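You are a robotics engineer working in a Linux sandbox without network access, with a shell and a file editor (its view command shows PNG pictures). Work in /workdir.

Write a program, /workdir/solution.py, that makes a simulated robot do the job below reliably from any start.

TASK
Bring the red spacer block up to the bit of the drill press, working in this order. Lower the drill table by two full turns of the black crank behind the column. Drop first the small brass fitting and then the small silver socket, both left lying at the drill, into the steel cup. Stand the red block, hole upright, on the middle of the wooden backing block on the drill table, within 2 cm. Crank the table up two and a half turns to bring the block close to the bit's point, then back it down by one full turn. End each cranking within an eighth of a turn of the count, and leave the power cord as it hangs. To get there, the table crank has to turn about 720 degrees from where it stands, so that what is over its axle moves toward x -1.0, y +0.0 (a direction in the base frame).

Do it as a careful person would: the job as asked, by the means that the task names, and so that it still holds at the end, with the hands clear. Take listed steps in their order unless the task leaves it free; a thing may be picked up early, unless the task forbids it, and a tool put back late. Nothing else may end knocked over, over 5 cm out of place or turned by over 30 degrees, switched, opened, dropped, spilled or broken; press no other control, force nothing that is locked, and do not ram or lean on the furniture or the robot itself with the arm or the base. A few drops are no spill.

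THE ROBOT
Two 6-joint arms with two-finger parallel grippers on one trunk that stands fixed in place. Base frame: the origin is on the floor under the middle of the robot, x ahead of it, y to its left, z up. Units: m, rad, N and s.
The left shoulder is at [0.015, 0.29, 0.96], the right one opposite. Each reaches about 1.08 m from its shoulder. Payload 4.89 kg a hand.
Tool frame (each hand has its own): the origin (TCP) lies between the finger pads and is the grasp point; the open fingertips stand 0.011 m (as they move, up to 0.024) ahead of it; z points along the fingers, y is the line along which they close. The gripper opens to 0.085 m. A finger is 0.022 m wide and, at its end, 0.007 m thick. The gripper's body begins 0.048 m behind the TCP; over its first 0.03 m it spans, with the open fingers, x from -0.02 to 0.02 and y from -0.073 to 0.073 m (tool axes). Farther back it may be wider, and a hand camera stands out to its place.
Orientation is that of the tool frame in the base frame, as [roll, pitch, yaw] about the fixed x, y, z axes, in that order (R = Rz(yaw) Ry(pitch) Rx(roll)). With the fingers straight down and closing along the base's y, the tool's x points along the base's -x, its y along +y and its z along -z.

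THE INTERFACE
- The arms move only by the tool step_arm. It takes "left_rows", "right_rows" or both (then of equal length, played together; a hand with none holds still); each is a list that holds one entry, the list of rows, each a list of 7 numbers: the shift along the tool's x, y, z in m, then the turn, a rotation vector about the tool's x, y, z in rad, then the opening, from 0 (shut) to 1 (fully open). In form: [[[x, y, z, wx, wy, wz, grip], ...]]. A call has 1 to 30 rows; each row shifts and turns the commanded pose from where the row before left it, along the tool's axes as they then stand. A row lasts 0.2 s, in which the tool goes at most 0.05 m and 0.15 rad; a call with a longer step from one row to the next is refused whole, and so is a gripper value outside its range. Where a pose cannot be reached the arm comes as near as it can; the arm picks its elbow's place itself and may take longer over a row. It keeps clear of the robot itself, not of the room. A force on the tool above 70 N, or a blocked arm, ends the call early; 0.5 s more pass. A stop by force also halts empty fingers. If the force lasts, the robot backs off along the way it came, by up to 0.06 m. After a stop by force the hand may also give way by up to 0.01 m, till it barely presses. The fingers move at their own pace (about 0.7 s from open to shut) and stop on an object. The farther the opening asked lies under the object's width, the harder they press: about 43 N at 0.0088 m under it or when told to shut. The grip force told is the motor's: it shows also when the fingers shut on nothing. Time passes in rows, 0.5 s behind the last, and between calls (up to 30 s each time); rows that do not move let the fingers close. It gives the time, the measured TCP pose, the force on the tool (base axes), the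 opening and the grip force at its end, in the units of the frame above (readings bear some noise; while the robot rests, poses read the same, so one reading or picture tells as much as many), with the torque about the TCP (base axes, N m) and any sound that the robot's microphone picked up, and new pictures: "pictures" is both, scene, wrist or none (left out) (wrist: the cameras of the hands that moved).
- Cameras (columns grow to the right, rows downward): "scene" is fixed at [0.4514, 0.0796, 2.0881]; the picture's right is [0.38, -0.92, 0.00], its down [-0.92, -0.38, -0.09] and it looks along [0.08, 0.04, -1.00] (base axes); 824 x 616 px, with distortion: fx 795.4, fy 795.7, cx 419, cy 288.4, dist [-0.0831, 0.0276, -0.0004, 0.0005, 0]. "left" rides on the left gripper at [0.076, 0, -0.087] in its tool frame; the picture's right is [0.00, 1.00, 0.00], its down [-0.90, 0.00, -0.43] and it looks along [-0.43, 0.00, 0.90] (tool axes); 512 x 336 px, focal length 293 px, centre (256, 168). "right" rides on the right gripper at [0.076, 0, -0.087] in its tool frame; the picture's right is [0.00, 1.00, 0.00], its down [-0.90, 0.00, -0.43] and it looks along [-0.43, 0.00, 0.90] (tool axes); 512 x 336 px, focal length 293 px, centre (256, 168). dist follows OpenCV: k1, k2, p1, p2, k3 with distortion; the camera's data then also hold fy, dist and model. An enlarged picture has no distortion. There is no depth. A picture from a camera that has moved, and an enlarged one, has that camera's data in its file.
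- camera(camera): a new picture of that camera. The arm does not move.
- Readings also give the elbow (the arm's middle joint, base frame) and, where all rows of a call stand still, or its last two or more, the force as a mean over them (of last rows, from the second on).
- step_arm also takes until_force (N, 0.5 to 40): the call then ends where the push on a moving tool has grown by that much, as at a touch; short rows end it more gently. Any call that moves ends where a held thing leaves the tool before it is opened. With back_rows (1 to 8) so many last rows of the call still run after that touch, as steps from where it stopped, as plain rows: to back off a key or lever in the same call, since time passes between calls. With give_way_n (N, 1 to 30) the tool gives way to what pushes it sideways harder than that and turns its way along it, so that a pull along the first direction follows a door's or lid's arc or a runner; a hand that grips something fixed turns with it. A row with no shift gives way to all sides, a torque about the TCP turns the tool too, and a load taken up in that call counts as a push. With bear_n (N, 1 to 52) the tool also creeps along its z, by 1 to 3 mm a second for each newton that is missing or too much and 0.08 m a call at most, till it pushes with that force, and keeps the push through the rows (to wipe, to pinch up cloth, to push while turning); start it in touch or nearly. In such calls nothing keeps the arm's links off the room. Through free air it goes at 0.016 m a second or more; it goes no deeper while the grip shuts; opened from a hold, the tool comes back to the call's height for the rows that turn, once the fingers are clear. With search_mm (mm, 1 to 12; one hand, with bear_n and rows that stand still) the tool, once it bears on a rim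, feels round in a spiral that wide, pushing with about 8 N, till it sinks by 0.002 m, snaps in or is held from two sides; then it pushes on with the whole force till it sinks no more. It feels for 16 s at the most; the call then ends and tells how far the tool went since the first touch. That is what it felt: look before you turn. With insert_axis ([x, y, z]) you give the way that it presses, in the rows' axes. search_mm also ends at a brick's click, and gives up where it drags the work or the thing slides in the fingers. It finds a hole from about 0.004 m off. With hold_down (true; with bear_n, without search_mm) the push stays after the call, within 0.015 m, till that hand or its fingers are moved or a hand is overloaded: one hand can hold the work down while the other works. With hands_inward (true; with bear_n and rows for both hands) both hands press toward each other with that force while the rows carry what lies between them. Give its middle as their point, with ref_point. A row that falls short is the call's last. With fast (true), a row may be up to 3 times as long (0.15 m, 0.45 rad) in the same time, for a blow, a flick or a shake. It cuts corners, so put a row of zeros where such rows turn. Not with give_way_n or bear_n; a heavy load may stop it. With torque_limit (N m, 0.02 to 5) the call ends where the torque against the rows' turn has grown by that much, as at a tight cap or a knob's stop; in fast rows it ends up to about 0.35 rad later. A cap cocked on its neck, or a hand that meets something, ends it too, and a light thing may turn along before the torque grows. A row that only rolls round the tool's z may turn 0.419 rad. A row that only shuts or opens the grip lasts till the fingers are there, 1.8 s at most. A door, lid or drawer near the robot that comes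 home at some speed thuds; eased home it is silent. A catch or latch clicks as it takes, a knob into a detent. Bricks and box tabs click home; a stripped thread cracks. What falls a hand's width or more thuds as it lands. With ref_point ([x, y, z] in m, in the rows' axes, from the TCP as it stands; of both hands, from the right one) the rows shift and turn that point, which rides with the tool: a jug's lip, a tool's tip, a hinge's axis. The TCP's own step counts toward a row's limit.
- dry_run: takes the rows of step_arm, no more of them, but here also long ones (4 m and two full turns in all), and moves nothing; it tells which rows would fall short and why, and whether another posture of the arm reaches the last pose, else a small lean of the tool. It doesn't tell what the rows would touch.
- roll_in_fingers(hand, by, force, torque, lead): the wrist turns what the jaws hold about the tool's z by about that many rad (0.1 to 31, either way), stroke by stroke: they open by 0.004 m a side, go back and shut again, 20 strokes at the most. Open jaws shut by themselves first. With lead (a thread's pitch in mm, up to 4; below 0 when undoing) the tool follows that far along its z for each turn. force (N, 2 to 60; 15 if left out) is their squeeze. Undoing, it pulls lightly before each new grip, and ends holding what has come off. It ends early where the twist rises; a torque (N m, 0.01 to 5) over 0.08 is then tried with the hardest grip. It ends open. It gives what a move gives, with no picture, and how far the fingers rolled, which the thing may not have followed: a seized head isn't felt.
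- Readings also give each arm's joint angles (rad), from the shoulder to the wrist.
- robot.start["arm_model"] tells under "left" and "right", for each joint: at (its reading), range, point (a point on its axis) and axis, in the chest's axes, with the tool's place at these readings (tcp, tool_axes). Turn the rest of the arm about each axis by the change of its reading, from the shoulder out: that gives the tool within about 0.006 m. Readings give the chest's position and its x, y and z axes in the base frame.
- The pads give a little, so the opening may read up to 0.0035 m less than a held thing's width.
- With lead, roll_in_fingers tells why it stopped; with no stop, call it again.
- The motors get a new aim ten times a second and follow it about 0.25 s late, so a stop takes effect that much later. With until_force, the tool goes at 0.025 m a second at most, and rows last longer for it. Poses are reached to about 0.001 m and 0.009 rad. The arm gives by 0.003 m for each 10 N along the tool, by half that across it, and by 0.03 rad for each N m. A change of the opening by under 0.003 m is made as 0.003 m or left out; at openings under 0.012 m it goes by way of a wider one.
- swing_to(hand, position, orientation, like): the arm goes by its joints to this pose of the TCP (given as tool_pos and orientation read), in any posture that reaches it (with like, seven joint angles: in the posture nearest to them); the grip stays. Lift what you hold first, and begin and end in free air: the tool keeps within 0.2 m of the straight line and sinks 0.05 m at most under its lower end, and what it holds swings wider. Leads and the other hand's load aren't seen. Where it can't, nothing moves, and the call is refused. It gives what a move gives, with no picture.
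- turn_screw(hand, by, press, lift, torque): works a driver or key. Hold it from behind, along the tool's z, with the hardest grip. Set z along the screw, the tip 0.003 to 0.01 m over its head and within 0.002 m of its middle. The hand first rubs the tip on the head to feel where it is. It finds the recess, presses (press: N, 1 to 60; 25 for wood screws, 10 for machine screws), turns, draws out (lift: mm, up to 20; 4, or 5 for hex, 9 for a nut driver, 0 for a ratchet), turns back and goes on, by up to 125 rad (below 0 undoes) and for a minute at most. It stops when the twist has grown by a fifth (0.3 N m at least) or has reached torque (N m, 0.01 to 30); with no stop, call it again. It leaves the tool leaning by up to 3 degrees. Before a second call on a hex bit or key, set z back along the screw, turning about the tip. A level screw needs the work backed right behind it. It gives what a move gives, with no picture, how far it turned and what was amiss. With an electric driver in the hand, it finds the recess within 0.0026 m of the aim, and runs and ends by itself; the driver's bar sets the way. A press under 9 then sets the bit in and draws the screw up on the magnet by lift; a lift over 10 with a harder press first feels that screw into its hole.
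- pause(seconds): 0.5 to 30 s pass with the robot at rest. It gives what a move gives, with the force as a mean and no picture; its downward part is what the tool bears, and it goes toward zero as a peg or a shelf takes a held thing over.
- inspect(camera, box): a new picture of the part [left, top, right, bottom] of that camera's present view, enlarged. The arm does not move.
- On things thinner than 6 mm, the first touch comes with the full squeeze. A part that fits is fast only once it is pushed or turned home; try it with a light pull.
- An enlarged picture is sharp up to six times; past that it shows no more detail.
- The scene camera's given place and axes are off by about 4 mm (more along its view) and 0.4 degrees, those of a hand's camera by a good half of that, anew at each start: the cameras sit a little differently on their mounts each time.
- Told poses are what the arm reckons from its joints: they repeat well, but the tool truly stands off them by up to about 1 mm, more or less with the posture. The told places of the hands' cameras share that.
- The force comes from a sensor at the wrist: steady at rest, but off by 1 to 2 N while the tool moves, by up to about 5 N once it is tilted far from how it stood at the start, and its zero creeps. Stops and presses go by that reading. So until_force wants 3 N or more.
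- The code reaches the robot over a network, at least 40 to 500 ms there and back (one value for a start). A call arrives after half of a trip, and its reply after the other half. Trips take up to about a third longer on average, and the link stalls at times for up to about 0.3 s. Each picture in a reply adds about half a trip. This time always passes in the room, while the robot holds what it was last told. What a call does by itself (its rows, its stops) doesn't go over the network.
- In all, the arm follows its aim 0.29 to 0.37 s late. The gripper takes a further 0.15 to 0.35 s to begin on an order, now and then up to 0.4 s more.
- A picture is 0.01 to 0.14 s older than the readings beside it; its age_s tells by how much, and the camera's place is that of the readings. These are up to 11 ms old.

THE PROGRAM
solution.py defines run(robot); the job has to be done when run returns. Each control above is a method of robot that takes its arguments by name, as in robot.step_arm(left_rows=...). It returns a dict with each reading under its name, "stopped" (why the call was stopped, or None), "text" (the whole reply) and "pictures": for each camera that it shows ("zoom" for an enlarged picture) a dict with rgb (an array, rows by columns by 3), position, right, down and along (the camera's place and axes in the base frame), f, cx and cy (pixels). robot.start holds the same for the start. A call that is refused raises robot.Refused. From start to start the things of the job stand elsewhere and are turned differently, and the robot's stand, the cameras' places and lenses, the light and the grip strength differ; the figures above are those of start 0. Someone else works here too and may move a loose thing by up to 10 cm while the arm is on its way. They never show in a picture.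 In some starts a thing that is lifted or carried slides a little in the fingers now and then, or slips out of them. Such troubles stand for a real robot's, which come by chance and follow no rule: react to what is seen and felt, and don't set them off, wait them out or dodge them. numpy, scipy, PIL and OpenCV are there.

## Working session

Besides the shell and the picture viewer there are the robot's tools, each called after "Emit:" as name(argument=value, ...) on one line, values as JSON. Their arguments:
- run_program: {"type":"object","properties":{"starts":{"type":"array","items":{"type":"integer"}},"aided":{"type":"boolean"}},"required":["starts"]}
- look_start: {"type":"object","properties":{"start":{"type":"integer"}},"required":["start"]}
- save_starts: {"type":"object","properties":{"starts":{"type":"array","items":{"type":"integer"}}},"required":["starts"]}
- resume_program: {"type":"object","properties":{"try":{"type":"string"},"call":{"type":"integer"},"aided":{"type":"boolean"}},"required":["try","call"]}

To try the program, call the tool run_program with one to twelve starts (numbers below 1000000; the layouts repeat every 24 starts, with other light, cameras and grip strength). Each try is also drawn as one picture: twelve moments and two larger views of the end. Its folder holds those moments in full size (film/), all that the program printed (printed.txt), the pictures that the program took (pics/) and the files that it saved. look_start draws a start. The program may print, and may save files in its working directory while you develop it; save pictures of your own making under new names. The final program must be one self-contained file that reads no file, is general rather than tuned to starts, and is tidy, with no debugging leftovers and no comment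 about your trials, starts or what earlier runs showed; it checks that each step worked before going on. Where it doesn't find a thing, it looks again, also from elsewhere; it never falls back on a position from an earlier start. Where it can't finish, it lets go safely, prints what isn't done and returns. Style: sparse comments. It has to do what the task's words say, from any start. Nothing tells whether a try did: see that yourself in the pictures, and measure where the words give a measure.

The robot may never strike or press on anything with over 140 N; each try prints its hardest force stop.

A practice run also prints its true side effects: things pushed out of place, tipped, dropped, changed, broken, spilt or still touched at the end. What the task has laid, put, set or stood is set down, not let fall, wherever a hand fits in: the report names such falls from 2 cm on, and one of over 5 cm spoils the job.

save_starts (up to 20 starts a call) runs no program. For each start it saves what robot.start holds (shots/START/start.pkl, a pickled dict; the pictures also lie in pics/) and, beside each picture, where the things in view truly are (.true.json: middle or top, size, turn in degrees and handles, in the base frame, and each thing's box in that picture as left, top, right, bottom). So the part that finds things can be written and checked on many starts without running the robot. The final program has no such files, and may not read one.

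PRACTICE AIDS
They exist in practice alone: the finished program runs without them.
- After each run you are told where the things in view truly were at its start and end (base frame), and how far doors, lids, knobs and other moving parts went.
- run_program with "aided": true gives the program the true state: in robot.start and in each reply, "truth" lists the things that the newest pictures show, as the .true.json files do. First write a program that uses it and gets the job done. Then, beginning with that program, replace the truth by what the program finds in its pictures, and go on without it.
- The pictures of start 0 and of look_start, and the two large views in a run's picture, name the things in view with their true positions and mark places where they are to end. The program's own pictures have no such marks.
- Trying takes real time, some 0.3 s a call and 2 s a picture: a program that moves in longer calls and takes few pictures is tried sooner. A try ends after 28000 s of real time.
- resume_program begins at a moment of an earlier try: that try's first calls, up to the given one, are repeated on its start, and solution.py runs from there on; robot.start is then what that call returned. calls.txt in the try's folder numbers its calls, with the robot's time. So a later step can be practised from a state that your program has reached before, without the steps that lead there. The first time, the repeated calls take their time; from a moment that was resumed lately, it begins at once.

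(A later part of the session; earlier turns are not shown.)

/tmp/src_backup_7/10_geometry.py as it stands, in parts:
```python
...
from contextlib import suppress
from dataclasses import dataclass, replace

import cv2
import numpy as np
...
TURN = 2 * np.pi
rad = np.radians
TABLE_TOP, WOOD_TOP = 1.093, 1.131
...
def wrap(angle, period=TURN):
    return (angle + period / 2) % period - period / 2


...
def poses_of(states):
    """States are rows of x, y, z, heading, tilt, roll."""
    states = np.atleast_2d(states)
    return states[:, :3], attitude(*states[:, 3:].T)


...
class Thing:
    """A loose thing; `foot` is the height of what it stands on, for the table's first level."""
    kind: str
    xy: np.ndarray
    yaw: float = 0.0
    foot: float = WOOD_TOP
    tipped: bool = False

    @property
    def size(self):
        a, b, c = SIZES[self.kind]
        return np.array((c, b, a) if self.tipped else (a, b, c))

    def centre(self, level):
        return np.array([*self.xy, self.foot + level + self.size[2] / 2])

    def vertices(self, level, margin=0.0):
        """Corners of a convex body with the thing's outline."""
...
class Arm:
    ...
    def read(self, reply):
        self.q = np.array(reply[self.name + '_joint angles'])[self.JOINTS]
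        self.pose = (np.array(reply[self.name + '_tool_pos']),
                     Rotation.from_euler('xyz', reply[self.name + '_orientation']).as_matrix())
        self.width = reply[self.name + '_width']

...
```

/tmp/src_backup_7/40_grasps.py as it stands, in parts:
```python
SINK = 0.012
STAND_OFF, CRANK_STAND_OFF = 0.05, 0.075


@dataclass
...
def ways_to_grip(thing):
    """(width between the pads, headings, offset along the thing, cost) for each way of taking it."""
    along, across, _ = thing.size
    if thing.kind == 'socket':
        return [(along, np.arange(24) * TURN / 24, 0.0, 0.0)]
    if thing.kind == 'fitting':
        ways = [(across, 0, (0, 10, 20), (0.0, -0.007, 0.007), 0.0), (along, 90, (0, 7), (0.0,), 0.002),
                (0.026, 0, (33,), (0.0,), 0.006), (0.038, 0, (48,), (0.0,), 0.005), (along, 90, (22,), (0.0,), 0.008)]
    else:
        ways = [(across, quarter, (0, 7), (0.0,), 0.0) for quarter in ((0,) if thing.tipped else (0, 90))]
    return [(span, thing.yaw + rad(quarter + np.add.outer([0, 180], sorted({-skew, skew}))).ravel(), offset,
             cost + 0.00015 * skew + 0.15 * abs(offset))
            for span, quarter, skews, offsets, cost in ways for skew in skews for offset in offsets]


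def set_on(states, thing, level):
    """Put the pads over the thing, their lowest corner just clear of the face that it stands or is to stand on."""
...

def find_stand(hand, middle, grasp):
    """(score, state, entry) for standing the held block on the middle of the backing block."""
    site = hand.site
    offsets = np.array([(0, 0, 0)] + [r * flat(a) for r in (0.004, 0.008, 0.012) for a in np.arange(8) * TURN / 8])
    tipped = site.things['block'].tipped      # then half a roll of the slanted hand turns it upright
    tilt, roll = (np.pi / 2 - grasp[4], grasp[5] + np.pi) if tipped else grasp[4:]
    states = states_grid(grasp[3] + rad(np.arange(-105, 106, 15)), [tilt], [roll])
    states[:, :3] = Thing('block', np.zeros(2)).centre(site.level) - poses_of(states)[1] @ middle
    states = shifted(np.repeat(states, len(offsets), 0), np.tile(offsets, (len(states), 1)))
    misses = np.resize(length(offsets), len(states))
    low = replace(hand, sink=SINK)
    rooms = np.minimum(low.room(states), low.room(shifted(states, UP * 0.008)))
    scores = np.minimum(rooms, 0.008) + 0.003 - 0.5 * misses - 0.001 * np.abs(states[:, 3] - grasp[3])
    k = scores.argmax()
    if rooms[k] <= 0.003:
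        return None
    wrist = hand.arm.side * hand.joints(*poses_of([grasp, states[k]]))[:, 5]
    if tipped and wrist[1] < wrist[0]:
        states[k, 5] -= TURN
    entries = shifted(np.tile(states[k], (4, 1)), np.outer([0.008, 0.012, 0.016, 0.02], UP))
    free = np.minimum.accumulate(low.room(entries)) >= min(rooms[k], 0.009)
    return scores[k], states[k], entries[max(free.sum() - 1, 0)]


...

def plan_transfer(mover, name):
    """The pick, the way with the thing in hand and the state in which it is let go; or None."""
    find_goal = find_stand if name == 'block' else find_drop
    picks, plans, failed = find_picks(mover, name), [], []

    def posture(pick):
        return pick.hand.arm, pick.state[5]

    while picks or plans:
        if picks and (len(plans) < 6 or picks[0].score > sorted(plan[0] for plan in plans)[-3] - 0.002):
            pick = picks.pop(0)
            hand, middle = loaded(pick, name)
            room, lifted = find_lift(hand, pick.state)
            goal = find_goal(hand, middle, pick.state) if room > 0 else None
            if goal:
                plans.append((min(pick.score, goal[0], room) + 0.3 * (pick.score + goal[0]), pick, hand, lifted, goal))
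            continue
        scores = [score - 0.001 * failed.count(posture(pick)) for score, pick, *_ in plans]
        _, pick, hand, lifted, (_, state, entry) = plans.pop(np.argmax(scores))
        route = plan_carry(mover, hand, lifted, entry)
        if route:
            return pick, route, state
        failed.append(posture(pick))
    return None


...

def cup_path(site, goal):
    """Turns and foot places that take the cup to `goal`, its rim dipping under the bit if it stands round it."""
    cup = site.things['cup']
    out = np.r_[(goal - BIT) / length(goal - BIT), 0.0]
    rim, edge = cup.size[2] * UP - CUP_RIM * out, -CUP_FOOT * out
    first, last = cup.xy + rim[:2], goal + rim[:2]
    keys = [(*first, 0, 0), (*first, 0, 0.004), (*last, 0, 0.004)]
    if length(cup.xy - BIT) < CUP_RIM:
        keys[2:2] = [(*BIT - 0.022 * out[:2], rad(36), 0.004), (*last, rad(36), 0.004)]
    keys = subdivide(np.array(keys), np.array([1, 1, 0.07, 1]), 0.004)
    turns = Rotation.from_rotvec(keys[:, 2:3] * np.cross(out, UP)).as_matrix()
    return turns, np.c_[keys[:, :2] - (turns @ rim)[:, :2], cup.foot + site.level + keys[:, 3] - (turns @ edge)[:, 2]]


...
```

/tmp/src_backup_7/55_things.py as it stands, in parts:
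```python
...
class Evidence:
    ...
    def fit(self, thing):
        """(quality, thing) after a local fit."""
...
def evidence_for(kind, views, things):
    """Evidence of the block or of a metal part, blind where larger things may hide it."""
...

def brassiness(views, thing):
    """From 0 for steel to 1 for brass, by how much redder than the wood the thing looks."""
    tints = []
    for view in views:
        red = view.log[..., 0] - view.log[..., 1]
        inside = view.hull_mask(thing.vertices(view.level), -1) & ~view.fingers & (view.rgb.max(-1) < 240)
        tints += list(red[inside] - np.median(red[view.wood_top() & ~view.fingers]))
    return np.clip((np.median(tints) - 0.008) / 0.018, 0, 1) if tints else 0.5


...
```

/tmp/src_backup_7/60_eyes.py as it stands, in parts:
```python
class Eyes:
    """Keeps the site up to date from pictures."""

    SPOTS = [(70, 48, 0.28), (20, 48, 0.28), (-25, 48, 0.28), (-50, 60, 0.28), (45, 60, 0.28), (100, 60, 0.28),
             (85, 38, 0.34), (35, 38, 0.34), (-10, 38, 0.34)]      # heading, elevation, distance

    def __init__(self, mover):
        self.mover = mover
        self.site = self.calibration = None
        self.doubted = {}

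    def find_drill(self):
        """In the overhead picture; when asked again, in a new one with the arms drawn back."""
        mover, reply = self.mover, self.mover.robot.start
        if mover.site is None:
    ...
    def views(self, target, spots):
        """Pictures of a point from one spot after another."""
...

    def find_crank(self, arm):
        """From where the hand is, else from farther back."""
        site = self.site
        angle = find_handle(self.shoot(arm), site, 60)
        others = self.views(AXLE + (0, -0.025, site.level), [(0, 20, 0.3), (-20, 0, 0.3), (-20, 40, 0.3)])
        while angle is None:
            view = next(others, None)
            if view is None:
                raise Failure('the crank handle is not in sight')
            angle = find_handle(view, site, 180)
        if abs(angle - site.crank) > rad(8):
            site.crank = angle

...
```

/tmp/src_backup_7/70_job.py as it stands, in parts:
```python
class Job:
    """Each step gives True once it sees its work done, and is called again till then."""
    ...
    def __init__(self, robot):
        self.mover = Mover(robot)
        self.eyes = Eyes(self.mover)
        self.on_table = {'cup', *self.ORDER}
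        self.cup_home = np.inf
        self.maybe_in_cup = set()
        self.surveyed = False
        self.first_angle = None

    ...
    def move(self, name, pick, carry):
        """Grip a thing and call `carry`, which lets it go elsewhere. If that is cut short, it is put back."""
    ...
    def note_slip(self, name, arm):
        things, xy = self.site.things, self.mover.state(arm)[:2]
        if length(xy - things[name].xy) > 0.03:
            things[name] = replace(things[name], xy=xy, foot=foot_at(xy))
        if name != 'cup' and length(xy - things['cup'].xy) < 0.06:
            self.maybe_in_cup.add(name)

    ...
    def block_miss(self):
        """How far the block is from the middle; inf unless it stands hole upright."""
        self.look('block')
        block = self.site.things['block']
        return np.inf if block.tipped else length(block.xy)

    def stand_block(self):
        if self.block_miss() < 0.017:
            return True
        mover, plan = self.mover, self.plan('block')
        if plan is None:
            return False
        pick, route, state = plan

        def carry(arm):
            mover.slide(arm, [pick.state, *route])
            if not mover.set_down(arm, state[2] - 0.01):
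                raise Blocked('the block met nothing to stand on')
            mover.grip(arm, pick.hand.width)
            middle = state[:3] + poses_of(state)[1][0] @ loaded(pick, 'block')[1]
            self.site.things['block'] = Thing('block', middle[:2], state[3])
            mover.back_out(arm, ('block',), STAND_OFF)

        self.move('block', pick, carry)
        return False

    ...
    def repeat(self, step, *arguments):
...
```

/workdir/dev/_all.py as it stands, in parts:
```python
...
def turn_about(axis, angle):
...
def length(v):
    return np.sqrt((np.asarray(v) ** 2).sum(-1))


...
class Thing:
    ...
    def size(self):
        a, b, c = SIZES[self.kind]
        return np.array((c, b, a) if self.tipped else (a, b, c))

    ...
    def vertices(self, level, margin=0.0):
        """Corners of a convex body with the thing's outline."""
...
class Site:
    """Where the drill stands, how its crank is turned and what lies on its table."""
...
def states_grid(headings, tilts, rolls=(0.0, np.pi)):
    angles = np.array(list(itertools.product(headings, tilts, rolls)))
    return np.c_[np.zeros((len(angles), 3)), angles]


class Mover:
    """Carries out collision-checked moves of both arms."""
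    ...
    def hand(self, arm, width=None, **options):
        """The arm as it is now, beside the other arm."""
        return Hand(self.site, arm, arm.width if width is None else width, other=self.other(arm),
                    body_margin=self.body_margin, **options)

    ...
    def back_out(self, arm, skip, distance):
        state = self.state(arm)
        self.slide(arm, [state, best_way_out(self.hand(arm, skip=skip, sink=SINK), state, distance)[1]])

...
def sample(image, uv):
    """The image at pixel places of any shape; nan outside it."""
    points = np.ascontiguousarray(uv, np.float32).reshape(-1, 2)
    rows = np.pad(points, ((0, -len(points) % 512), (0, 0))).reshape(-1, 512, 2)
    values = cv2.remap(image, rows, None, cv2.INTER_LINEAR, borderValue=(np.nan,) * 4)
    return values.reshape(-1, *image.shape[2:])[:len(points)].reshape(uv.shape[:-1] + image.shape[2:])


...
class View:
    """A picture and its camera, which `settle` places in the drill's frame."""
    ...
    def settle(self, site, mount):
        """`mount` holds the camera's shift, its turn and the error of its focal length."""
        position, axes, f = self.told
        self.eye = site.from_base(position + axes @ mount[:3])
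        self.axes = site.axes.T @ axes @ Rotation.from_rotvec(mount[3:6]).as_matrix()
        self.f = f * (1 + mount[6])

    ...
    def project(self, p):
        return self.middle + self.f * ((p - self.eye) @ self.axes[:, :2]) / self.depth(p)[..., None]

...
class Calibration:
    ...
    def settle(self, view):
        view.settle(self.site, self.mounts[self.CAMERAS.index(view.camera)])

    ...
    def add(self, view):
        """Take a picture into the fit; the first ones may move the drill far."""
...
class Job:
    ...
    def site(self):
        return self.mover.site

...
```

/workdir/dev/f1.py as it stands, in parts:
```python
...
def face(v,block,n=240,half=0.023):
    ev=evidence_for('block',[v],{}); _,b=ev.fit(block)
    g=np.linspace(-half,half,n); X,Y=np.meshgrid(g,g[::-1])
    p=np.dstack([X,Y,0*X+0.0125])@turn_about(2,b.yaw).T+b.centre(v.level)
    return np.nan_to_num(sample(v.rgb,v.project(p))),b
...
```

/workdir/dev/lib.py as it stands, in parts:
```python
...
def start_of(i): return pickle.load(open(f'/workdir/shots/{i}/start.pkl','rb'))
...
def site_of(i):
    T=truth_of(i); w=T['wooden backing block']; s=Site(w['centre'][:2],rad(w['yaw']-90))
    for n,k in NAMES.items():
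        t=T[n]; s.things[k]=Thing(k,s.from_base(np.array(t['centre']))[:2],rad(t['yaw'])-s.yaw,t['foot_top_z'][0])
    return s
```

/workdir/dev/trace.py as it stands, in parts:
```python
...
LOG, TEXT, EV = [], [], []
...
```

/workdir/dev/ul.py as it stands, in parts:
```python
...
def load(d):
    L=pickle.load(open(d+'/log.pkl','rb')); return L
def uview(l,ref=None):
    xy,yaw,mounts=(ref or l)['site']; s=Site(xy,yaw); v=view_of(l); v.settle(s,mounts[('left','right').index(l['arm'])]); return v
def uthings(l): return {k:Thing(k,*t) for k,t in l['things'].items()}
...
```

```bash
cd /workdir; python3 - <<'E'
def edit(p,*pairs):
    s=open(p).read()
    for a,b in pairs:
        assert s.count(a)==1,(p,a,s.count(a))
        s=s.replace(a,b)
    open(p,'w').write(s)
edit('src/10_geometry.py',("""    tipped: bool = False

""","""    tipped: bool = False
    overturned: bool = False      # its top is underneath or, if it is tipped too, faces against its yaw

"""))
edit('src/40_grasps.py',
("""    return [(span, thing.yaw + rad(quarter + np.add.outer([0, 180], sorted({-skew, skew}))).ravel(), offset,""",
"""    sides = [0] if thing.tipped and thing.overturned else [0, 180]
    return [(span, thing.yaw + rad(quarter + np.add.outer(sides, sorted({-skew, skew}))).ravel(), offset,"""),
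('''def find_stand(hand, middle, grasp):
    """(score, state, entry) for standing the held block on the middle of the backing block."""
''','''def find_stand(hand, middle, grasp, goal):
    """(score, state, entry) for setting the held block down like `goal`."""
'''),
("""    tipped = site.things['block'].tipped      # then half a roll of the slanted hand turns it upright
    tilt, roll = (np.pi / 2 - grasp[4], grasp[5] + np.pi) if tipped else grasp[4:]
    states = states_grid(grasp[3] + rad(np.arange(-105, 106, 15)), [tilt], [roll])
    states[:, :3] = Thing('block', np.zeros(2)).centre(site.level) - poses_of(states)[1] @ middle
""","""    rolled = site.things['block'].tipped != goal.tipped      # half a roll of the slanted hand brings the near face up
    tilt, roll = (np.pi / 2 - grasp[4], grasp[5] + np.pi) if rolled else grasp[4:]
    swings = np.array([wrap(goal.yaw + np.pi - grasp[3])]) if goal.tipped else rad(np.arange(-105, 106, 15))
    states = states_grid(grasp[3] + swings, [tilt], [roll])
    states[:, :3] = goal.centre(site.level) - poses_of(states)[1] @ middle
"""),
("    if tipped and wrist[1] < wrist[0]:","    if rolled and wrist[1] < wrist[0]:"),
('''def plan_transfer(mover, name):
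    """The pick, the way with the thing in hand and the state in which it is let go; or None."""
    find_goal = find_stand if name == 'block' else find_drop
''','''def plan_transfer(mover, name, rest=Thing('block', np.zeros(2))):
    """The pick, the way with the thing in hand and the state in which it is let go; or None."""
    find_goal = partial(find_stand, goal=rest) if name == 'block' else find_drop
'''),
('''def cup_path(site, goal):''','''def plan_turn_over(mover):
    """The plan for laying an overturned block on its side, and where, so that it can be stood up from behind."""
    things, hands = mover.site.things, mover.hands(0.062, skip=('block',), sink=SINK)
    block = things['block']
    rests = [Thing('block', np.array([x, y]), yaw, tipped=True, overturned=True)
             for x in (-0.053, -0.03) for y in (-0.07, -0.035, 0.0, 0.035) for yaw in np.arange(24) * TURN / 24]

    def room(rest):
        states = set_on(states_grid([rest.yaw, rest.yaw + np.pi], rad([30, 40, 50, 60])), rest, mover.site.level)
        return np.max([hand.room(states) for hand in hands], 0).reshape(2, -1).max(1).min()

    for rest in sorted(rests, key=room, reverse=True)[:8]:
        things['block'] = rest
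        way_back = plan_transfer(mover, 'block')
        things['block'] = block
        plan = plan_transfer(mover, 'block', rest) if way_back else None
        if plan:
            return plan, rest
    return None


def cup_path(site, goal):'''))
edit('src/10_geometry.py',("from dataclasses import dataclass, replace\n","from dataclasses import dataclass, replace\nfrom functools import partial\n"))
E
cat > dev/f3.py <<'E'
exec(open('/workdir/dev/lib.py').read())
import sys
class R: pass
rng=np.random.default_rng(int(sys.argv[2]))
def desc(p):
    pick,route,state=p
    return '%s h%4.0f t%2.0f r%3.0f s%2.0f -> h%4.0f n%d top%3.0f'%(pick.hand.arm.name[0],*np.degrees(pick.state[3:]),1000*pick.score,np.degrees(state[3]),len(route),1000*(np.array(route)[:,2].max()-1.101))
for i in eval(sys.argv[1]):
    r=R(); r.start=start_of(i); m=Mover(r); m.site=s=site_of(i); m.active=m.arms[0]; s.crank=-2*TURN
    del s.things['fitting'],s.things['socket']
    if i==22: s.things['cup'].xy=np.array([0.038,-0.039])
    mid=rng.random()<0.4
    s.things['block']=Thing('block',np.zeros(2) if mid else rng.uniform((-0.135,-0.02),(-0.11,0.06)),rng.uniform(0,TURN),WOOD_TOP if mid else TABLE_TOP,False,True)
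    t=time.time(); res=plan_turn_over(m); t=time.time()-t
    head='%2d %s y%2.0f %3.0fs'%(i,(1000*s.things['block'].xy).round().astype(int).tolist(),np.degrees(s.things['block'].yaw)%90,t)
    if not res: print(head,'NONE',flush=True); continue
    s.things['block']=res[1]; b=plan_transfer(m,'block')
    print(head,(1000*res[1].xy).round().astype(int).tolist(),desc(res[0]),' | ',desc(b) if b else None,flush=True)
E
(OMP_NUM_THREADS=1 timeout 560 python3 dev/f3.py "range(0,24,2)" 1 > /tmp/a.txt 2>&1 &  OMP_NUM_THREADS=1 timeout 560 python3 dev/f3.py "range(1,24,2)" 2 > /tmp/b.txt 2>&1; wait); cat /tmp/a.txt /tmp/b.txt
```

```text
 0 [-111, -8] y72   5s [-53, -70] l h 349 t45 r  0 s10 -> h 300 n4 top 48  |  r h 120 t50 r  0 s10 -> h 120 n3 top 56
 2 [0, 0] y62   4s [-53, -35] l h 339 t45 r180 s 9 -> h 285 n4 top 47  |  r h 105 t50 r  0 s10 -> h 105 n5 top 47
 4 [-125, 24] y10   5s [-53, -70] r h  10 t45 r  0 s10 -> h 120 n4 top 48  |  l h 300 t45 r  0 s11 -> h 390 n4 top 50
 6 [-122, 6] y14   4s [-53, -70] l h 374 t45 r  0 s11 -> h 315 n4 top 48  |  r h 135 t50 r  0 s10 -> h  75 n4 top 54
 8 [0, 0] y73   5s [-53, -70] r h 343 t40 r  0 s10 -> h 300 n4 top 66  |  r h 120 t50 r  0 s10 -> h 120 n5 top 51
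10 [0, 0] y55   7s [-53, -70] r h 408 t40 r  0 s 9 -> h 480 n4 top 49  |  l h 300 t45 r  0 s11 -> h 390 n3 top 55
12 [0, 0] y 4   4s [-53, -70] r h  94 t35 r  0 s10 -> h -45 n4 top 49  |  r h 128 t45 r  0 s 9 -> h  83 n4 top 49
14 [-128, 19] y83   5s [-53, -70] l h 353 t45 r  0 s11 -> h 300 n4 top 48  |  r h 113 t45 r  0 s 9 -> h  53 n5 top 50
16 [-117, 23] y10   4s [-53, -35] l h 370 t45 r  0 s11 -> h 285 n5 top 69  |  l h  98 t45 r  0 s10 -> h  83 n5 top 56
18 [0, 0] y79   6s [-53, -70] l h 342 t50 r180 s 7 -> h 285 n4 top 50  |  r h  98 t40 r  0 s 9 -> h  -7 n4 top 52
20 [-132, 30] y10   4s [-53, -70] l h 370 t45 r  0 s11 -> h 300 n4 top 48  |  r h 120 t50 r  0 s10 -> h 120 n3 top 56
22 [-112, -17] y10   7s [-53, -70] l h 370 t60 r180 s 9 -> h 285 n7 top 51  |  r h 105 t30 r  0 s10 -> h  -0 n3 top 52
 1 [0, 0] y17   6s [-53, -70] l h 377 t40 r  0 s11 -> h 300 n5 top 50  |  r h 120 t50 r  0 s10 -> h 120 n4 top 56
 3 [-133, 28] y82   3s [-53, -70] l h 352 t45 r  0 s11 -> h 300 n4 top 48  |  r h 113 t50 r  0 s 9 -> h  53 n4 top 50
 5 [0, 0] y20   4s [-53, -70] l h  20 t40 r  0 s11 -> h -60 n3 top 49  |  r h 120 t45 r  0 s10 -> h 105 n4 top 50
 7 [0, 0] y57   3s [-53, -70] l h 334 t35 r180 s-1 -> h 285 n3 top 55  |  r h  98 t45 r  0 s 9 -> h  83 n4 top 50
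 9 [-131, 15] y61   4s [-53, -70] l h 421 t45 r  0 s11 -> h 315 n4 top 48  |  r h 135 t50 r  0 s10 -> h 105 n4 top 52
11 [-119, 57] y66   6s [-53, -35] l h 336 t45 r180 s10 -> h 285 n4 top 48  |  r h  98 t45 r  0 s 9 -> h  83 n4 top 50
13 [0, 0] y67   4s [-53, -70] r h  67 t40 r  0 s10 -> h -60 n3 top 50  |  r h 120 t40 r  0 s10 -> h 105 n5 top 54
15 [0, 0] y 4  26s NONE
17 [-116, 5] y63   6s [-53, -70] r h 340 t45 r  0 s 9 -> h 480 n4 top 48  |  l h 300 t45 r  0 s11 -> h 330 n4 top 48
19 [-118, -11] y38   4s [-53, -35] l h  31 t45 r  0 s 8 -> h -75 n5 top 49  |  r h  98 t45 r  0 s 9 -> h  83 n4 top 50
21 [0, 0] y48   4s [-53, -35] r h 408 t40 r  0 s10 -> h 285 n4 top 51  |  r h 105 t45 r  0 s10 -> h 105 n4 top 50
23 [-114, 32] y56   4s [-53, -70] l h 333 t60 r  0 s 6 -> h 300 n4 top 47  |  r h 120 t45 r  0 s10 -> h 105 n4 top 50
```

```bash
cd /workdir; cat > dev/ed.py <<'E'
def edit(p,*pairs):
    s=open('/workdir/src/'+p).read()
    for a,b in pairs:
        assert s.count(a)==1,(p,a,s.count(a))
        s=s.replace(a,b)
    open('/workdir/src/'+p,'w').write(s)
E
python3 - <<'E'
exec(open('dev/ed.py').read())
edit('40_grasps.py',("rest=Thing('block', np.zeros(2)))","rest=ON_MIDDLE)"),("STAND_OFF, CRANK_STAND_OFF = 0.05, 0.075\n","STAND_OFF, CRANK_STAND_OFF = 0.05, 0.075\nON_MIDDLE = Thing('block', np.zeros(2))\n"))
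edit('55_things.py',('''def brassiness(views, thing):''','''def paint_chips(view, block):
    """The chips in the paint along each edge of the block's upper face."""
    block = evidence_for('block', [view], {}).fit(block)[1]
    along, out = np.meshgrid(np.linspace(-0.02, 0.02, 161), np.linspace(0.015, 0.023, 33))
    strip = np.dstack([out, along, np.full(out.shape, block.size[2] / 2)])
    grey = (view.log[..., 1] - view.log[..., 0]).astype(np.float32)
    places = strip @ turn_about(2, -block.yaw - np.arange(4) * TURN / 4)[:, None] + block.centre(view.level)
    strips = np.nan_to_num(sample(grey, view.project(places)))
    return ndimage.gaussian_filter(strips, (0, 1, 1.5)) - ndimage.gaussian_filter(strips, (0, 1, 10))


def likeness(first, second):
    """How well the chips of two faces match, up to 1, however the faces are turned."""
    return max(np.mean([cv2.matchTemplate(a, b[6:-10, 8:-8], cv2.TM_CCOEFF_NORMED).max()
                        for a, b in zip(first, np.roll(second, turn, 0))]) for turn in range(4))


def brassiness(views, thing):'''))
edit('60_eyes.py',
("""      # heading, elevation, distance
""","""      # heading, elevation, distance
    CLOSE_SPOTS = [(20, 55, 0.2), (60, 55, 0.2), (-20, 55, 0.2)]
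"""),
("""        self.doubted = {}
""","""        self.doubted = {}
        self.top_face = []
"""),
('''    def find_crank(self, arm):''','''    def block_faces(self, block):
        """The block's upper face in one close view after another."""
        for view in self.views(block.centre(self.site.level), self.CLOSE_SPOTS):
            uv = view.project(block.vertices(view.level, 0.006)).clip(0, view.rgb.shape[1::-1]).astype(int)
            reply = self.mover.robot.inspect(camera=view.camera, box=np.r_[uv.min(0), uv.max(0)].tolist())
            zoom = View(reply['pictures']['zoom'], view.camera, view.level)
            self.calibration.settle(zoom)
            yield paint_chips(zoom, block)

    def is_overturned(self, block):
        """The face that is up at the first look counts as the top."""
        faces = self.block_faces(block)
        if not self.top_face:
            self.top_face = list(itertools.islice(faces, 2))
            return False
        return not any(likeness(face, top) > 0.6 for face in faces for top in self.top_face)

    def find_crank(self, arm):'''))
edit('70_job.py',
("""        self.maybe_in_cup = set()
""","""        self.maybe_in_cup = set()
        self.block_fell, self.turns_over = False, 0
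"""),
("""        if name != 'cup' and length(xy - things['cup'].xy) < 0.06:
""","""        self.block_fell |= name == 'block'
        if name != 'cup' and length(xy - things['cup'].xy) < 0.06:
"""),
("""        if self.block_miss() < 0.017:
            return True
        mover, plan = self.mover, self.plan('block')
        if plan is None:
""","""        mover, miss, block = self.mover, self.block_miss(), self.site.things['block']
        if not block.tipped and self.turns_over < 2 and (self.block_fell or not self.eyes.top_face):
            block.overturned = self.eyes.is_overturned(block)
        turn_over = plan_turn_over(mover) if block.overturned and not block.tipped else None
        if miss < 0.017 and not turn_over:
            return True
        plan, rest = turn_over or (self.plan('block'), ON_MIDDLE)
        if plan is None:
"""),
("""            self.site.things['block'] = Thing('block', middle[:2], state[3])
            mover.back_out(arm, ('block',), STAND_OFF)

        self.move('block', pick, carry)
""","""            self.site.things['block'] = replace(rest, xy=middle[:2], yaw=state[3] + np.pi)
            mover.back_out(arm, ('block',), STAND_OFF)

        self.move('block', pick, carry)
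        if turn_over:
            self.turns_over += 1
            self.surveyed = True      # a survey can't tell which way the top now faces
"""))
E
cat > dev/inject3.py <<'E'


FACES = []
_chips, _over = paint_chips, Eyes.is_overturned
Eyes.CLOSE_SPOTS = [(20, 55, 0.2), (60, 55, 0.2), (-20, 55, 0.2), (20, 70, 0.17), (90, 50, 0.2)]


def paint_chips(view, block):
    FACES.append(dict(turns=JOB[0].turns_over, picture=dict(JOB[0].mover.robot.last['pictures']['zoom']), eye=view.eye,
                      axes=view.axes, f=view.f, level=view.level, block=(block.xy, block.yaw, block.foot), call=len(TEXT)))
    return _chips(view, block)


def is_overturned(self, block):
    faces = list(self.block_faces(block))
    self.top_face = self.top_face or faces[:2]
    print('t%d' % JOB[0].turns_over, np.round([max(likeness(f, t) for t in self.top_face) for f in faces], 2), end='; ')
    pickle.dump(FACES, open('faces.pkl', 'wb'))
    return True


JOB = []
Eyes.is_overturned = is_overturned


def job_run(self):
    JOB.append(self)
    self.ATTEMPTS = 10
    self.repeat(self.get_bearings)
    self.repeat(self.crank_to, -2)
    self.repeat(self.drop_in_cup, 'fitting')
    self.repeat(self.drop_in_cup, 'socket')
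    self.block_fell = True
    self.repeat(self.stand_block)
    self.eyes.is_overturned(self.site.things['block'])


Job.run = job_run
E
dev/build.sh dev/trace.py dev/inject3.py; awk 'length>120{print FILENAME": "FNR}' src/*.py
cat > dev/f4.py <<'E'
exec(open('/workdir/dev/ul.py').read())
d='/workdir/runs/018_start353'; L=load(d)
l=[l for l in L if l['call']==156][0]; b=uthings(l)['block']; v=uview(l,L[-1])
z=pickle.load(open('/workdir/runs/019_start353/zoom.pkl','rb'))[0]
print({k:z[k] for k in z if k!='rgb'}); print({k:l['picture'][k] for k in z if k!='rgb'})
zv=View(z,'left',v.level); xy,yaw,mounts=L[-1]['site']; zv.settle(Site(xy,yaw),mounts[0])
a,c=paint_chips(v,b),paint_chips(zv,b); print(a.shape,a.dtype,likeness(a,c))
l=[l for l in L if l['call']==185][0]; e=paint_chips(uview(l,L[-1]),uthings(l)['block']); print(likeness(e,c))
uv = v.project(b.vertices(v.level, 0.006)).clip(0, v.rgb.shape[1::-1]).astype(int); print(np.r_[uv.min(0), uv.max(0)].tolist())
E
python3 dev/f4.py
```

```text
1966 solution.py
{'position': array([ 0.5803, -0.0153,  1.2367]), 'right': array([ 0.0383, -0.9993, -0.0019]), 'down': array([-0.9088, -0.034 , -0.4159]), 'along': array([ 0.4155,  0.0176, -0.9095]), 'f': 984.2, 'cx': 259.4, 'cy': 131.0, 'age_s': 0.025}
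{'position': array([ 0.5806, -0.0152,  1.2365]), 'right': array([ 0.0379, -0.9993, -0.0022]), 'down': array([-0.9088, -0.0336, -0.4159]), 'along': array([ 0.4155,  0.0178, -0.9094]), 'f': 292.9, 'cx': 256.0, 'cy': 168.0, 'age_s': 0.039}
(4, 33, 161) float32 0.8880689
0.3370517
[205, 129, 309, 234]
```

Emit:
run_program(starts=[360,363,367,370,371,376,382,383])

```text
start 360: the program ran to its end; ended at 1068 s after 421 calls; force stops 0; side effects: none; picture: runs/021_start360/film.png
truly, at the start (base frame, m): table crank middle [0.704, 0.305, 1.013], turned to -0.0 degrees (shut -2160.0, open 720.0); brass union middle [0.72, -0.044, 1.138], turned 158.0 degrees; oil cup middle [0.772, 0.035, 1.169], turned 90.0 degrees; socket middle [0.664, -0.099, 1.145], turned -89.0 degrees; spacer block middle [0.595, -0.011, 1.106], turned 90.0 degrees; wooden backing block middle [0.72, -0.04, 1.112], turned 90.0 degrees; drill chuck middle [0.724, -0.041, 1.331], turned to 0.0 degrees (shut 0.0, open 360.0)
truly, at the end (base frame, m): table crank middle [0.705, 0.305, 0.982], turned to -721.3 degrees (shut -2160.0, open 720.0); brass union middle [0.774, 0.043, 1.113], turned 171.0 degrees; oil cup middle [0.772, 0.034, 1.139], turned 90.0 degrees; socket middle [0.773, 0.026, 1.119], turned -65.0 degrees; spacer block middle [0.719, -0.039, 1.114], turned 120.0 degrees; wooden backing block middle [0.72, -0.04, 1.082], turned 90.0 degrees; drill chuck middle [0.724, -0.041, 1.331], turned to 0.0 degrees (shut 0.0, open 360.0); drill table middle [0.73, 0.062, 1.011], slid to -0.0301 (shut -0.09, open 0.03)
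truly, parts that move: table crank turns from -2160 (shut) to 720 (open) degrees: -0 at the start, -721.3 to -0 on the way, -721.3 at the end; drill chuck turns from 0 (shut) to 360 (open) degrees: 0 at the start, 0 to 0 on the way, 0 at the end; drill table slides from -90 (shut) to 30 (open) mm: -0 at the start, -30.1 to -0 on the way, -30.1 at the end; belt guard lid turns from 0 (shut) to 100 (open) degrees: -0 at the start, -0 to -0 on the way, -0 at the end
t0 [1.   1.   0.75 0.94 0.95]; #205 stand_block[]: stopped in row 8 (right hand): the held thing left the tool; the comma
t0 [0.98 0.98 0.79 0.96 0.94]; t1 [0.39 0.37 0.35 0.39 0.4 ]; stand_block miss 1; t2 [0.93 0.91 0.8  0.92 0.92]; strokes 17 maxF [ 6. 11.  3.]

start 363: the program ran to its end; ended at 862 s after 353 calls; force stops 0; side effects: none; picture: runs/021_start363/film.png
truly, at the start (base frame, m): table crank middle [0.804, 0.355, 1.013], turned to -0.0 degrees (shut -2160.0, open 720.0); brass union middle [0.853, -0.01, 1.138], turned -2.0 degrees; oil cup middle [0.857, 0.061, 1.169], turned 61.0 degrees; socket middle [0.8, -0.017, 1.145], turned -10.0 degrees; spacer block middle [0.695, 0.039, 1.106], turned 90.0 degrees; wooden backing block middle [0.82, 0.01, 1.112], turned 90.0 degrees
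truly, at the end (base frame, m): table crank middle [0.804, 0.355, 0.983], turned to -720.0 degrees (shut -2160.0, open 720.0); brass union middle [0.852, 0.053, 1.112], turned -27.0 degrees; oil cup middle [0.856, 0.061, 1.139], turned 61.0 degrees; socket middle [0.864, 0.07, 1.116], turned 63.0 degrees; spacer block middle [0.819, 0.01, 1.114], turned 142.0 degrees; wooden backing block middle [0.82, 0.01, 1.082], turned 90.0 degrees; drill chuck middle [0.824, 0.009, 1.331], turned to 0.0 degrees (shut 0.0, open 360.0); drill table middle [0.83, 0.112, 1.011], slid to -0.03 (shut -0.09, open 0.03)
truly, parts that move: table crank turns from -2160 (shut) to 720 (open) degrees: -0 at the start, -720 to -0 on the way, -720 at the end; drill chuck turns from 0 (shut) to 360 (open) degrees: 0 at the start, 0 to 0 on the way, 0 at the end; drill table slides from -90 (shut) to 30 (open) mm: -0 at the start, -30 to -0 on the way, -30 at the end
t0 [1.   1.   0.75 0.92 0.93]; t1 [0.42 0.4  0.41 0.4  0.4 ]; stand_block miss 1; t2 [0.85 0.91 0.81 0.79 0.86]; strokes 17 maxF [ 5. 12.  3.]

start 367: the program ran to its end; ended at 782 s after 356 calls; force stops 0; side effects: none; picture: runs/021_start367/film.png
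truly, at the start (base frame, m): table crank middle [0.854, 0.305, 1.013], turned to -0.0 degrees (shut -2160.0, open 720.0); brass union middle [0.812, 0.025, 1.138], turned 152.0 degrees; oil cup middle [0.911, 0.025, 1.169], turned 59.0 degrees; socket middle [0.836, -0.075, 1.145], turned 11.0 degrees; spacer block middle [0.745, -0.011, 1.106], turned 90.0 degrees; wooden backing block middle [0.87, -0.04, 1.112], turned 90.0 degrees
truly, at the end (base frame, m): table crank middle [0.854, 0.305, 0.983], turned to -720.3 degrees (shut -2160.0, open 720.0); brass union middle [0.906, 0.014, 1.112], turned 160.0 degrees; oil cup middle [0.907, 0.02, 1.139], turned 57.0 degrees; socket middle [0.913, 0.033, 1.116], turned -109.0 degrees; spacer block middle [0.871, -0.042, 1.114], turned 90.0 degrees; wooden backing block middle [0.87, -0.04, 1.082], turned 90.0 degrees; drill chuck middle [0.874, -0.041, 1.331], turned to 0.0 degrees (shut 0.0, open 360.0); drill table middle [0.88, 0.062, 1.011], slid to -0.03 (shut -0.09, open 0.03)
truly, parts that move: table crank turns from -2160 (shut) to 720 (open) degrees: -0 at the start, -720.3 to -0 on the way, -720.3 at the end; drill chuck turns from 0 (shut) to 360 (open) degrees: 0 at the start, 0 to 0 on the way, 0 at the end; drill table slides from -90 (shut) to 30 (open) mm: -0 at the start, -30 to -0 on the way, -30 at the end
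t0 [1.   1.   0.54 0.88 0.85]; t1 [0.38 0.41 0.4  0.24 0.4 ]; stand_block miss 3; t2 [0.93 0.91 0.82 0.41 0.91]; strokes 17 maxF [ 7. 12.  3.]

start 370: the program ran to its end; ended at 801 s after 347 calls; force stops 0; side effects: none; picture: runs/021_start370/film.png
truly, at the start (base frame, m): table crank middle [0.704, 0.305, 1.013], turned to -0.0 degrees (shut -2160.0, open 720.0); brass union middle [0.69, -0.029, 1.138], turned -121.0 degrees; oil cup middle [0.769, -0.01, 1.169], turned -95.0 degrees; socket middle [0.735, -0.089, 1.145], turned 59.0 degrees; spacer block middle [0.595, -0.011, 1.106], turned 90.0 degrees; wooden backing block middle [0.72, -0.04, 1.112], turned 90.0 degrees; drill chuck middle [0.724, -0.041, 1.331], turned to 0.0 degrees (shut 0.0, open 360.0)
truly, at the end (base frame, m): table crank middle [0.705, 0.305, 0.982], turned to -721.1 degrees (shut -2160.0, open 720.0); brass union middle [0.77, -0.001, 1.112], turned 174.0 degrees; oil cup middle [0.769, -0.011, 1.139], turned -95.0 degrees; socket middle [0.771, -0.022, 1.122], turned 7.0 degrees; spacer block middle [0.716, -0.043, 1.114], turned 120.0 degrees; wooden backing block middle [0.72, -0.04, 1.082], turned 90.0 degrees; drill chuck middle [0.724, -0.041, 1.331], turned to 0.0 degrees (shut 0.0, open 360.0); drill table middle [0.73, 0.062, 1.011], slid to -0.03 (shut -0.09, open 0.03)
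truly, parts that move: table crank turns from -2160 (shut) to 720 (open) degrees: -0 at the start, -721.1 to -0 on the way, -721.1 at the end; drill chuck turns from 0 (shut) to 360 (open) degrees: 0 at the start, 0 to 0 on the way, 0 at the end; drill table slides from -90 (shut) to 30 (open) mm: -0 at the start, -30 to -0 on the way, -30 at the end; drill feed handle turns from 0 (shut) to 150 (open) degrees: -0 at the start, -0 to -0 on the way, -0 at the end; belt guard lid turns from 0 (shut) to 100 (open) degrees: -0 at the start, -0 to -0 on the way, -0 at the end
t0 [1.   1.   0.75 0.97 0.92]; t1 [0.44 0.42 0.36 0.41 0.43]; stand_block miss 3; t2 [0.93 0.9  0.9  0.94 0.89]; strokes 17 maxF [7. 9. 4.]

start 371: the program ran to its end; ended at 808 s after 323 calls; force stops 9, the hardest at 96 N; side effects: block tipped; backing board was pushed out of place; backing board is still touched; table crank does not stay where it was left; picture: runs/021_start371/film.png
truly, at the start (base frame, m): table crank middle [0.854, 0.305, 1.013], turned to -0.0 degrees (shut -2160.0, open 720.0); brass union middle [0.923, -0.052, 1.138], turned 83.0 degrees; oil cup middle [0.922, 0.035, 1.169], turned 90.0 degrees; socket middle [0.821, -0.088, 1.145], turned 64.0 degrees; spacer block middle [0.745, -0.011, 1.106], turned 90.0 degrees; wooden backing block middle [0.87, -0.04, 1.112], turned 90.0 degrees
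truly, at the end (base frame, m): table crank middle [0.862, 0.305, 0.983], turned to -727.6 degrees (shut -2160.0, open 720.0); brass union middle [0.898, 0.006, 1.112], turned -22.0 degrees; oil cup middle [0.898, 0.009, 1.139], turned 94.0 degrees; socket middle [0.906, 0.022, 1.119], turned 45.0 degrees; spacer block middle [0.815, -0.13, 1.121], turned 19.0 degrees; wooden backing block middle [0.843, -0.08, 1.082], turned 96.0 degrees; drill table middle [0.88, 0.062, 1.011], slid to -0.0303 (shut -0.09, open 0.03); drill chuck middle [0.874, -0.041, 1.331], turned to 0.0 degrees (shut 0.0, open 360.0)
truly, parts that move: table crank turns from -2160 (shut) to 720 (open) degrees: -0 at the start, -727.6 to -0 on the way, -727.6 at the end; drill chuck turns from 0 (shut) to 360 (open) degrees: 0 at the start, 0 to 0 on the way, 0 at the end; drill table slides from -90 (shut) to 30 (open) mm: -0 at the start, -30.3 to -0 on the way, -30.3 at the end
t0 [1.   1.   0.72 0.9  0.96]; #212 stand_block[]: stopped in row 9 (right hand): the force on the tool passed its limit 
t1 [0.82 0.87 0.79 0.24 0.9 ]; #312 stand_block[]: stopped in row 11 (right hand): the force on the tool passed its limit
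#323 survey 0 views ['block', 'cup']
olution.py", line 1829, in repeat | File "solution.py", line 1894, in spy | "solution.py", line 1794, in stand_block |  "solution.py", line 1789, in block_miss | File "solution.py", line 1638, in look <run_path>.Failure: the block is not in sight
strokes 18 maxF [13. 11.  3.]

start 376: the program ran to its end; ended at 848 s after 354 calls; force stops 0; side effects: none; picture: runs/021_start376/film.png
truly, at the start (base frame, m): table crank middle [0.247, 1.173, 1.013], turned to -0.0 degrees (shut -2160.0, open 720.0); brass union middle [0.554, 0.968, 1.138], turned -61.0 degrees; oil cup middle [0.485, 1.022, 1.169], turned -119.0 degrees; socket middle [0.457, 0.89, 1.145], turned 173.0 degrees; spacer block middle [0.393, 0.872, 1.106], turned 135.0 degrees; wooden backing block middle [0.502, 0.94, 1.112], turned 135.0 degrees
truly, at the end (base frame, m): table crank middle [0.247, 1.174, 0.983], turned to -720.8 degrees (shut -2160.0, open 720.0); brass union middle [0.481, 1.021, 1.112], turned -140.0 degrees; oil cup middle [0.485, 1.022, 1.139], turned -118.0 degrees; socket middle [0.485, 1.037, 1.131], turned 144.0 degrees; spacer block middle [0.504, 0.94, 1.114], turned -157.0 degrees; wooden backing block middle [0.502, 0.94, 1.082], turned 135.0 degrees; drill chuck middle [0.506, 0.943, 1.331], turned to 0.0 degrees (shut 0.0, open 360.0); drill table middle [0.437, 1.019, 1.011], slid to -0.03 (shut -0.09, open 0.03)
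truly, parts that move: table crank turns from -2160 (shut) to 720 (open) degrees: -0 at the start, -720.8 to 0.1 on the way, -720.8 at the end; drill chuck turns from 0 (shut) to 360 (open) degrees: 0 at the start, 0 to 0 on the way, 0 at the end; drill table slides from -90 (shut) to 30 (open) mm: -0 at the start, -30 to -0 on the way, -30 at the end
t0 [1.   1.   0.71 0.94 0.93]; #215 stand_block[]: the block has been moved
t1 [0.43 0.42 0.39 0.28 0.41]; stand_block miss 2; t2 [0.91 0.9  0.81 0.18 0.77]; strokes 26 maxF [ 7. 11.  7.]

start 382: the program ran to its end; ended at 915 s after 359 calls; force stops 1, the hardest at 88 N; side effects: block tipped; block on the floor; oil cup was pushed out of place; picture: runs/021_start382/film.png
truly, at the start (base frame, m): table crank middle [0.804, 0.305, 1.013], turned to -0.0 degrees (shut -2160.0, open 720.0); brass union middle [0.877, 0.046, 1.138], turned 157.0 degrees; oil cup middle [0.836, -0.056, 1.169], turned -119.0 degrees; socket middle [0.752, -0.108, 1.145], turned -110.0 degrees; spacer block middle [0.695, -0.011, 1.106], turned 90.0 degrees; wooden backing block middle [0.82, -0.04, 1.112], turned 90.0 degrees
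truly, at the end (base frame, m): table crank middle [0.807, 0.305, 0.982], turned to -723.1 degrees (shut -2160.0, open 720.0); brass union middle [0.885, -0.089, 1.112], turned -114.0 degrees; oil cup middle [0.877, -0.085, 1.139], turned -100.0 degrees; socket middle [0.867, -0.081, 1.119], turned -103.0 degrees; spacer block middle [0.176, -1.161, 0.012], turned 6.0 degrees; wooden backing block middle [0.825, -0.047, 1.082], turned 97.0 degrees; drill chuck middle [0.824, -0.041, 1.331], turned to 0.8 degrees (shut 0.0, open 360.0); drill table middle [0.83, 0.062, 1.011], slid to -0.0301 (shut -0.09, open 0.03)
truly, parts that move: table crank turns from -2160 (shut) to 720 (open) degrees: -0 at the start, -723.1 to -0 on the way, -723.1 at the end; drill chuck turns from 0 (shut) to 360 (open) degrees: 0 at the start, 0 to 0.8 on the way, 0.8 at the end; drill table slides from -90 (shut) to 30 (open) mm: -0 at the start, -30.1 to -0 on the way, -30.1 at the end
t0 [1.   1.   0.3  0.8  0.82]; t1 [0.48 0.43 0.42 0.4  0.55]; #322 stand_block[]: stopped in row 9 (right hand): the force on the tool passed its limit 
#359 survey 7 views ['block']
olution.py", line 1829, in repeat | File "solution.py", line 1894, in spy | "solution.py", line 1794, in stand_block |  "solution.py", line 1789, in block_miss | File "solution.py", line 1638, in look <run_path>.Failure: the block is not in sight
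strokes 17 maxF [5. 9. 4.]

start 383: the program ran to its end; ended at 971 s after 375 calls; force stops 0; side effects: none; picture: runs/021_start383/film.png
truly, at the start (base frame, m): table crank middle [0.714, -0.282, 1.013], turned to -0.0 degrees (shut -2160.0, open 720.0); brass union middle [0.478, -0.522, 1.138], turned 17.0 degrees; oil cup middle [0.571, -0.521, 1.169], turned 45.0 degrees; socket middle [0.434, -0.556, 1.145], turned 104.0 degrees; spacer block middle [0.413, -0.429, 1.106], turned 45.0 degrees; wooden backing block middle [0.481, -0.538, 1.112], turned 45.0 degrees; drill chuck middle [0.483, -0.541, 1.331], turned to 0.0 degrees (shut 0.0, open 360.0)
truly, at the end (base frame, m): table crank middle [0.714, -0.283, 0.982], turned to -721.2 degrees (shut -2160.0, open 720.0); brass union middle [0.577, -0.526, 1.112], turned -127.0 degrees; oil cup middle [0.57, -0.521, 1.139], turned 45.0 degrees; socket middle [0.563, -0.514, 1.12], turned 79.0 degrees; spacer block middle [0.479, -0.536, 1.114], turned 60.0 degrees; wooden backing block middle [0.481, -0.538, 1.082], turned 45.0 degrees; drill chuck middle [0.483, -0.541, 1.331], turned to 0.0 degrees (shut 0.0, open 360.0); drill table middle [0.559, -0.472, 1.011], slid to -0.0301 (shut -0.09, open 0.03)
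truly, parts that move: table crank turns from -2160 (shut) to 720 (open) degrees: -0 at the start, -721.2 to -0 on the way, -721.2 at the end; drill chuck turns from 0 (shut) to 360 (open) degrees: 0 at the start, 0 to 0 on the way, 0 at the end; drill table slides from -90 (shut) to 30 (open) mm: -0 at the start, -30.1 to -0 on the way, -30.1 at the end; drill feed handle turns from 0 (shut) to 150 (open) degrees: -0 at the start, -0 to -0 on the way, -0 at the end
t0 [1.   1.   0.88 0.82]; t1 [0.39 0.44 0.41 0.37 0.45]; stand_block miss 1; t2 [0.89 0.94 0.65 0.83 0.95]; strokes 26 maxF [10. 14.  5.]
```

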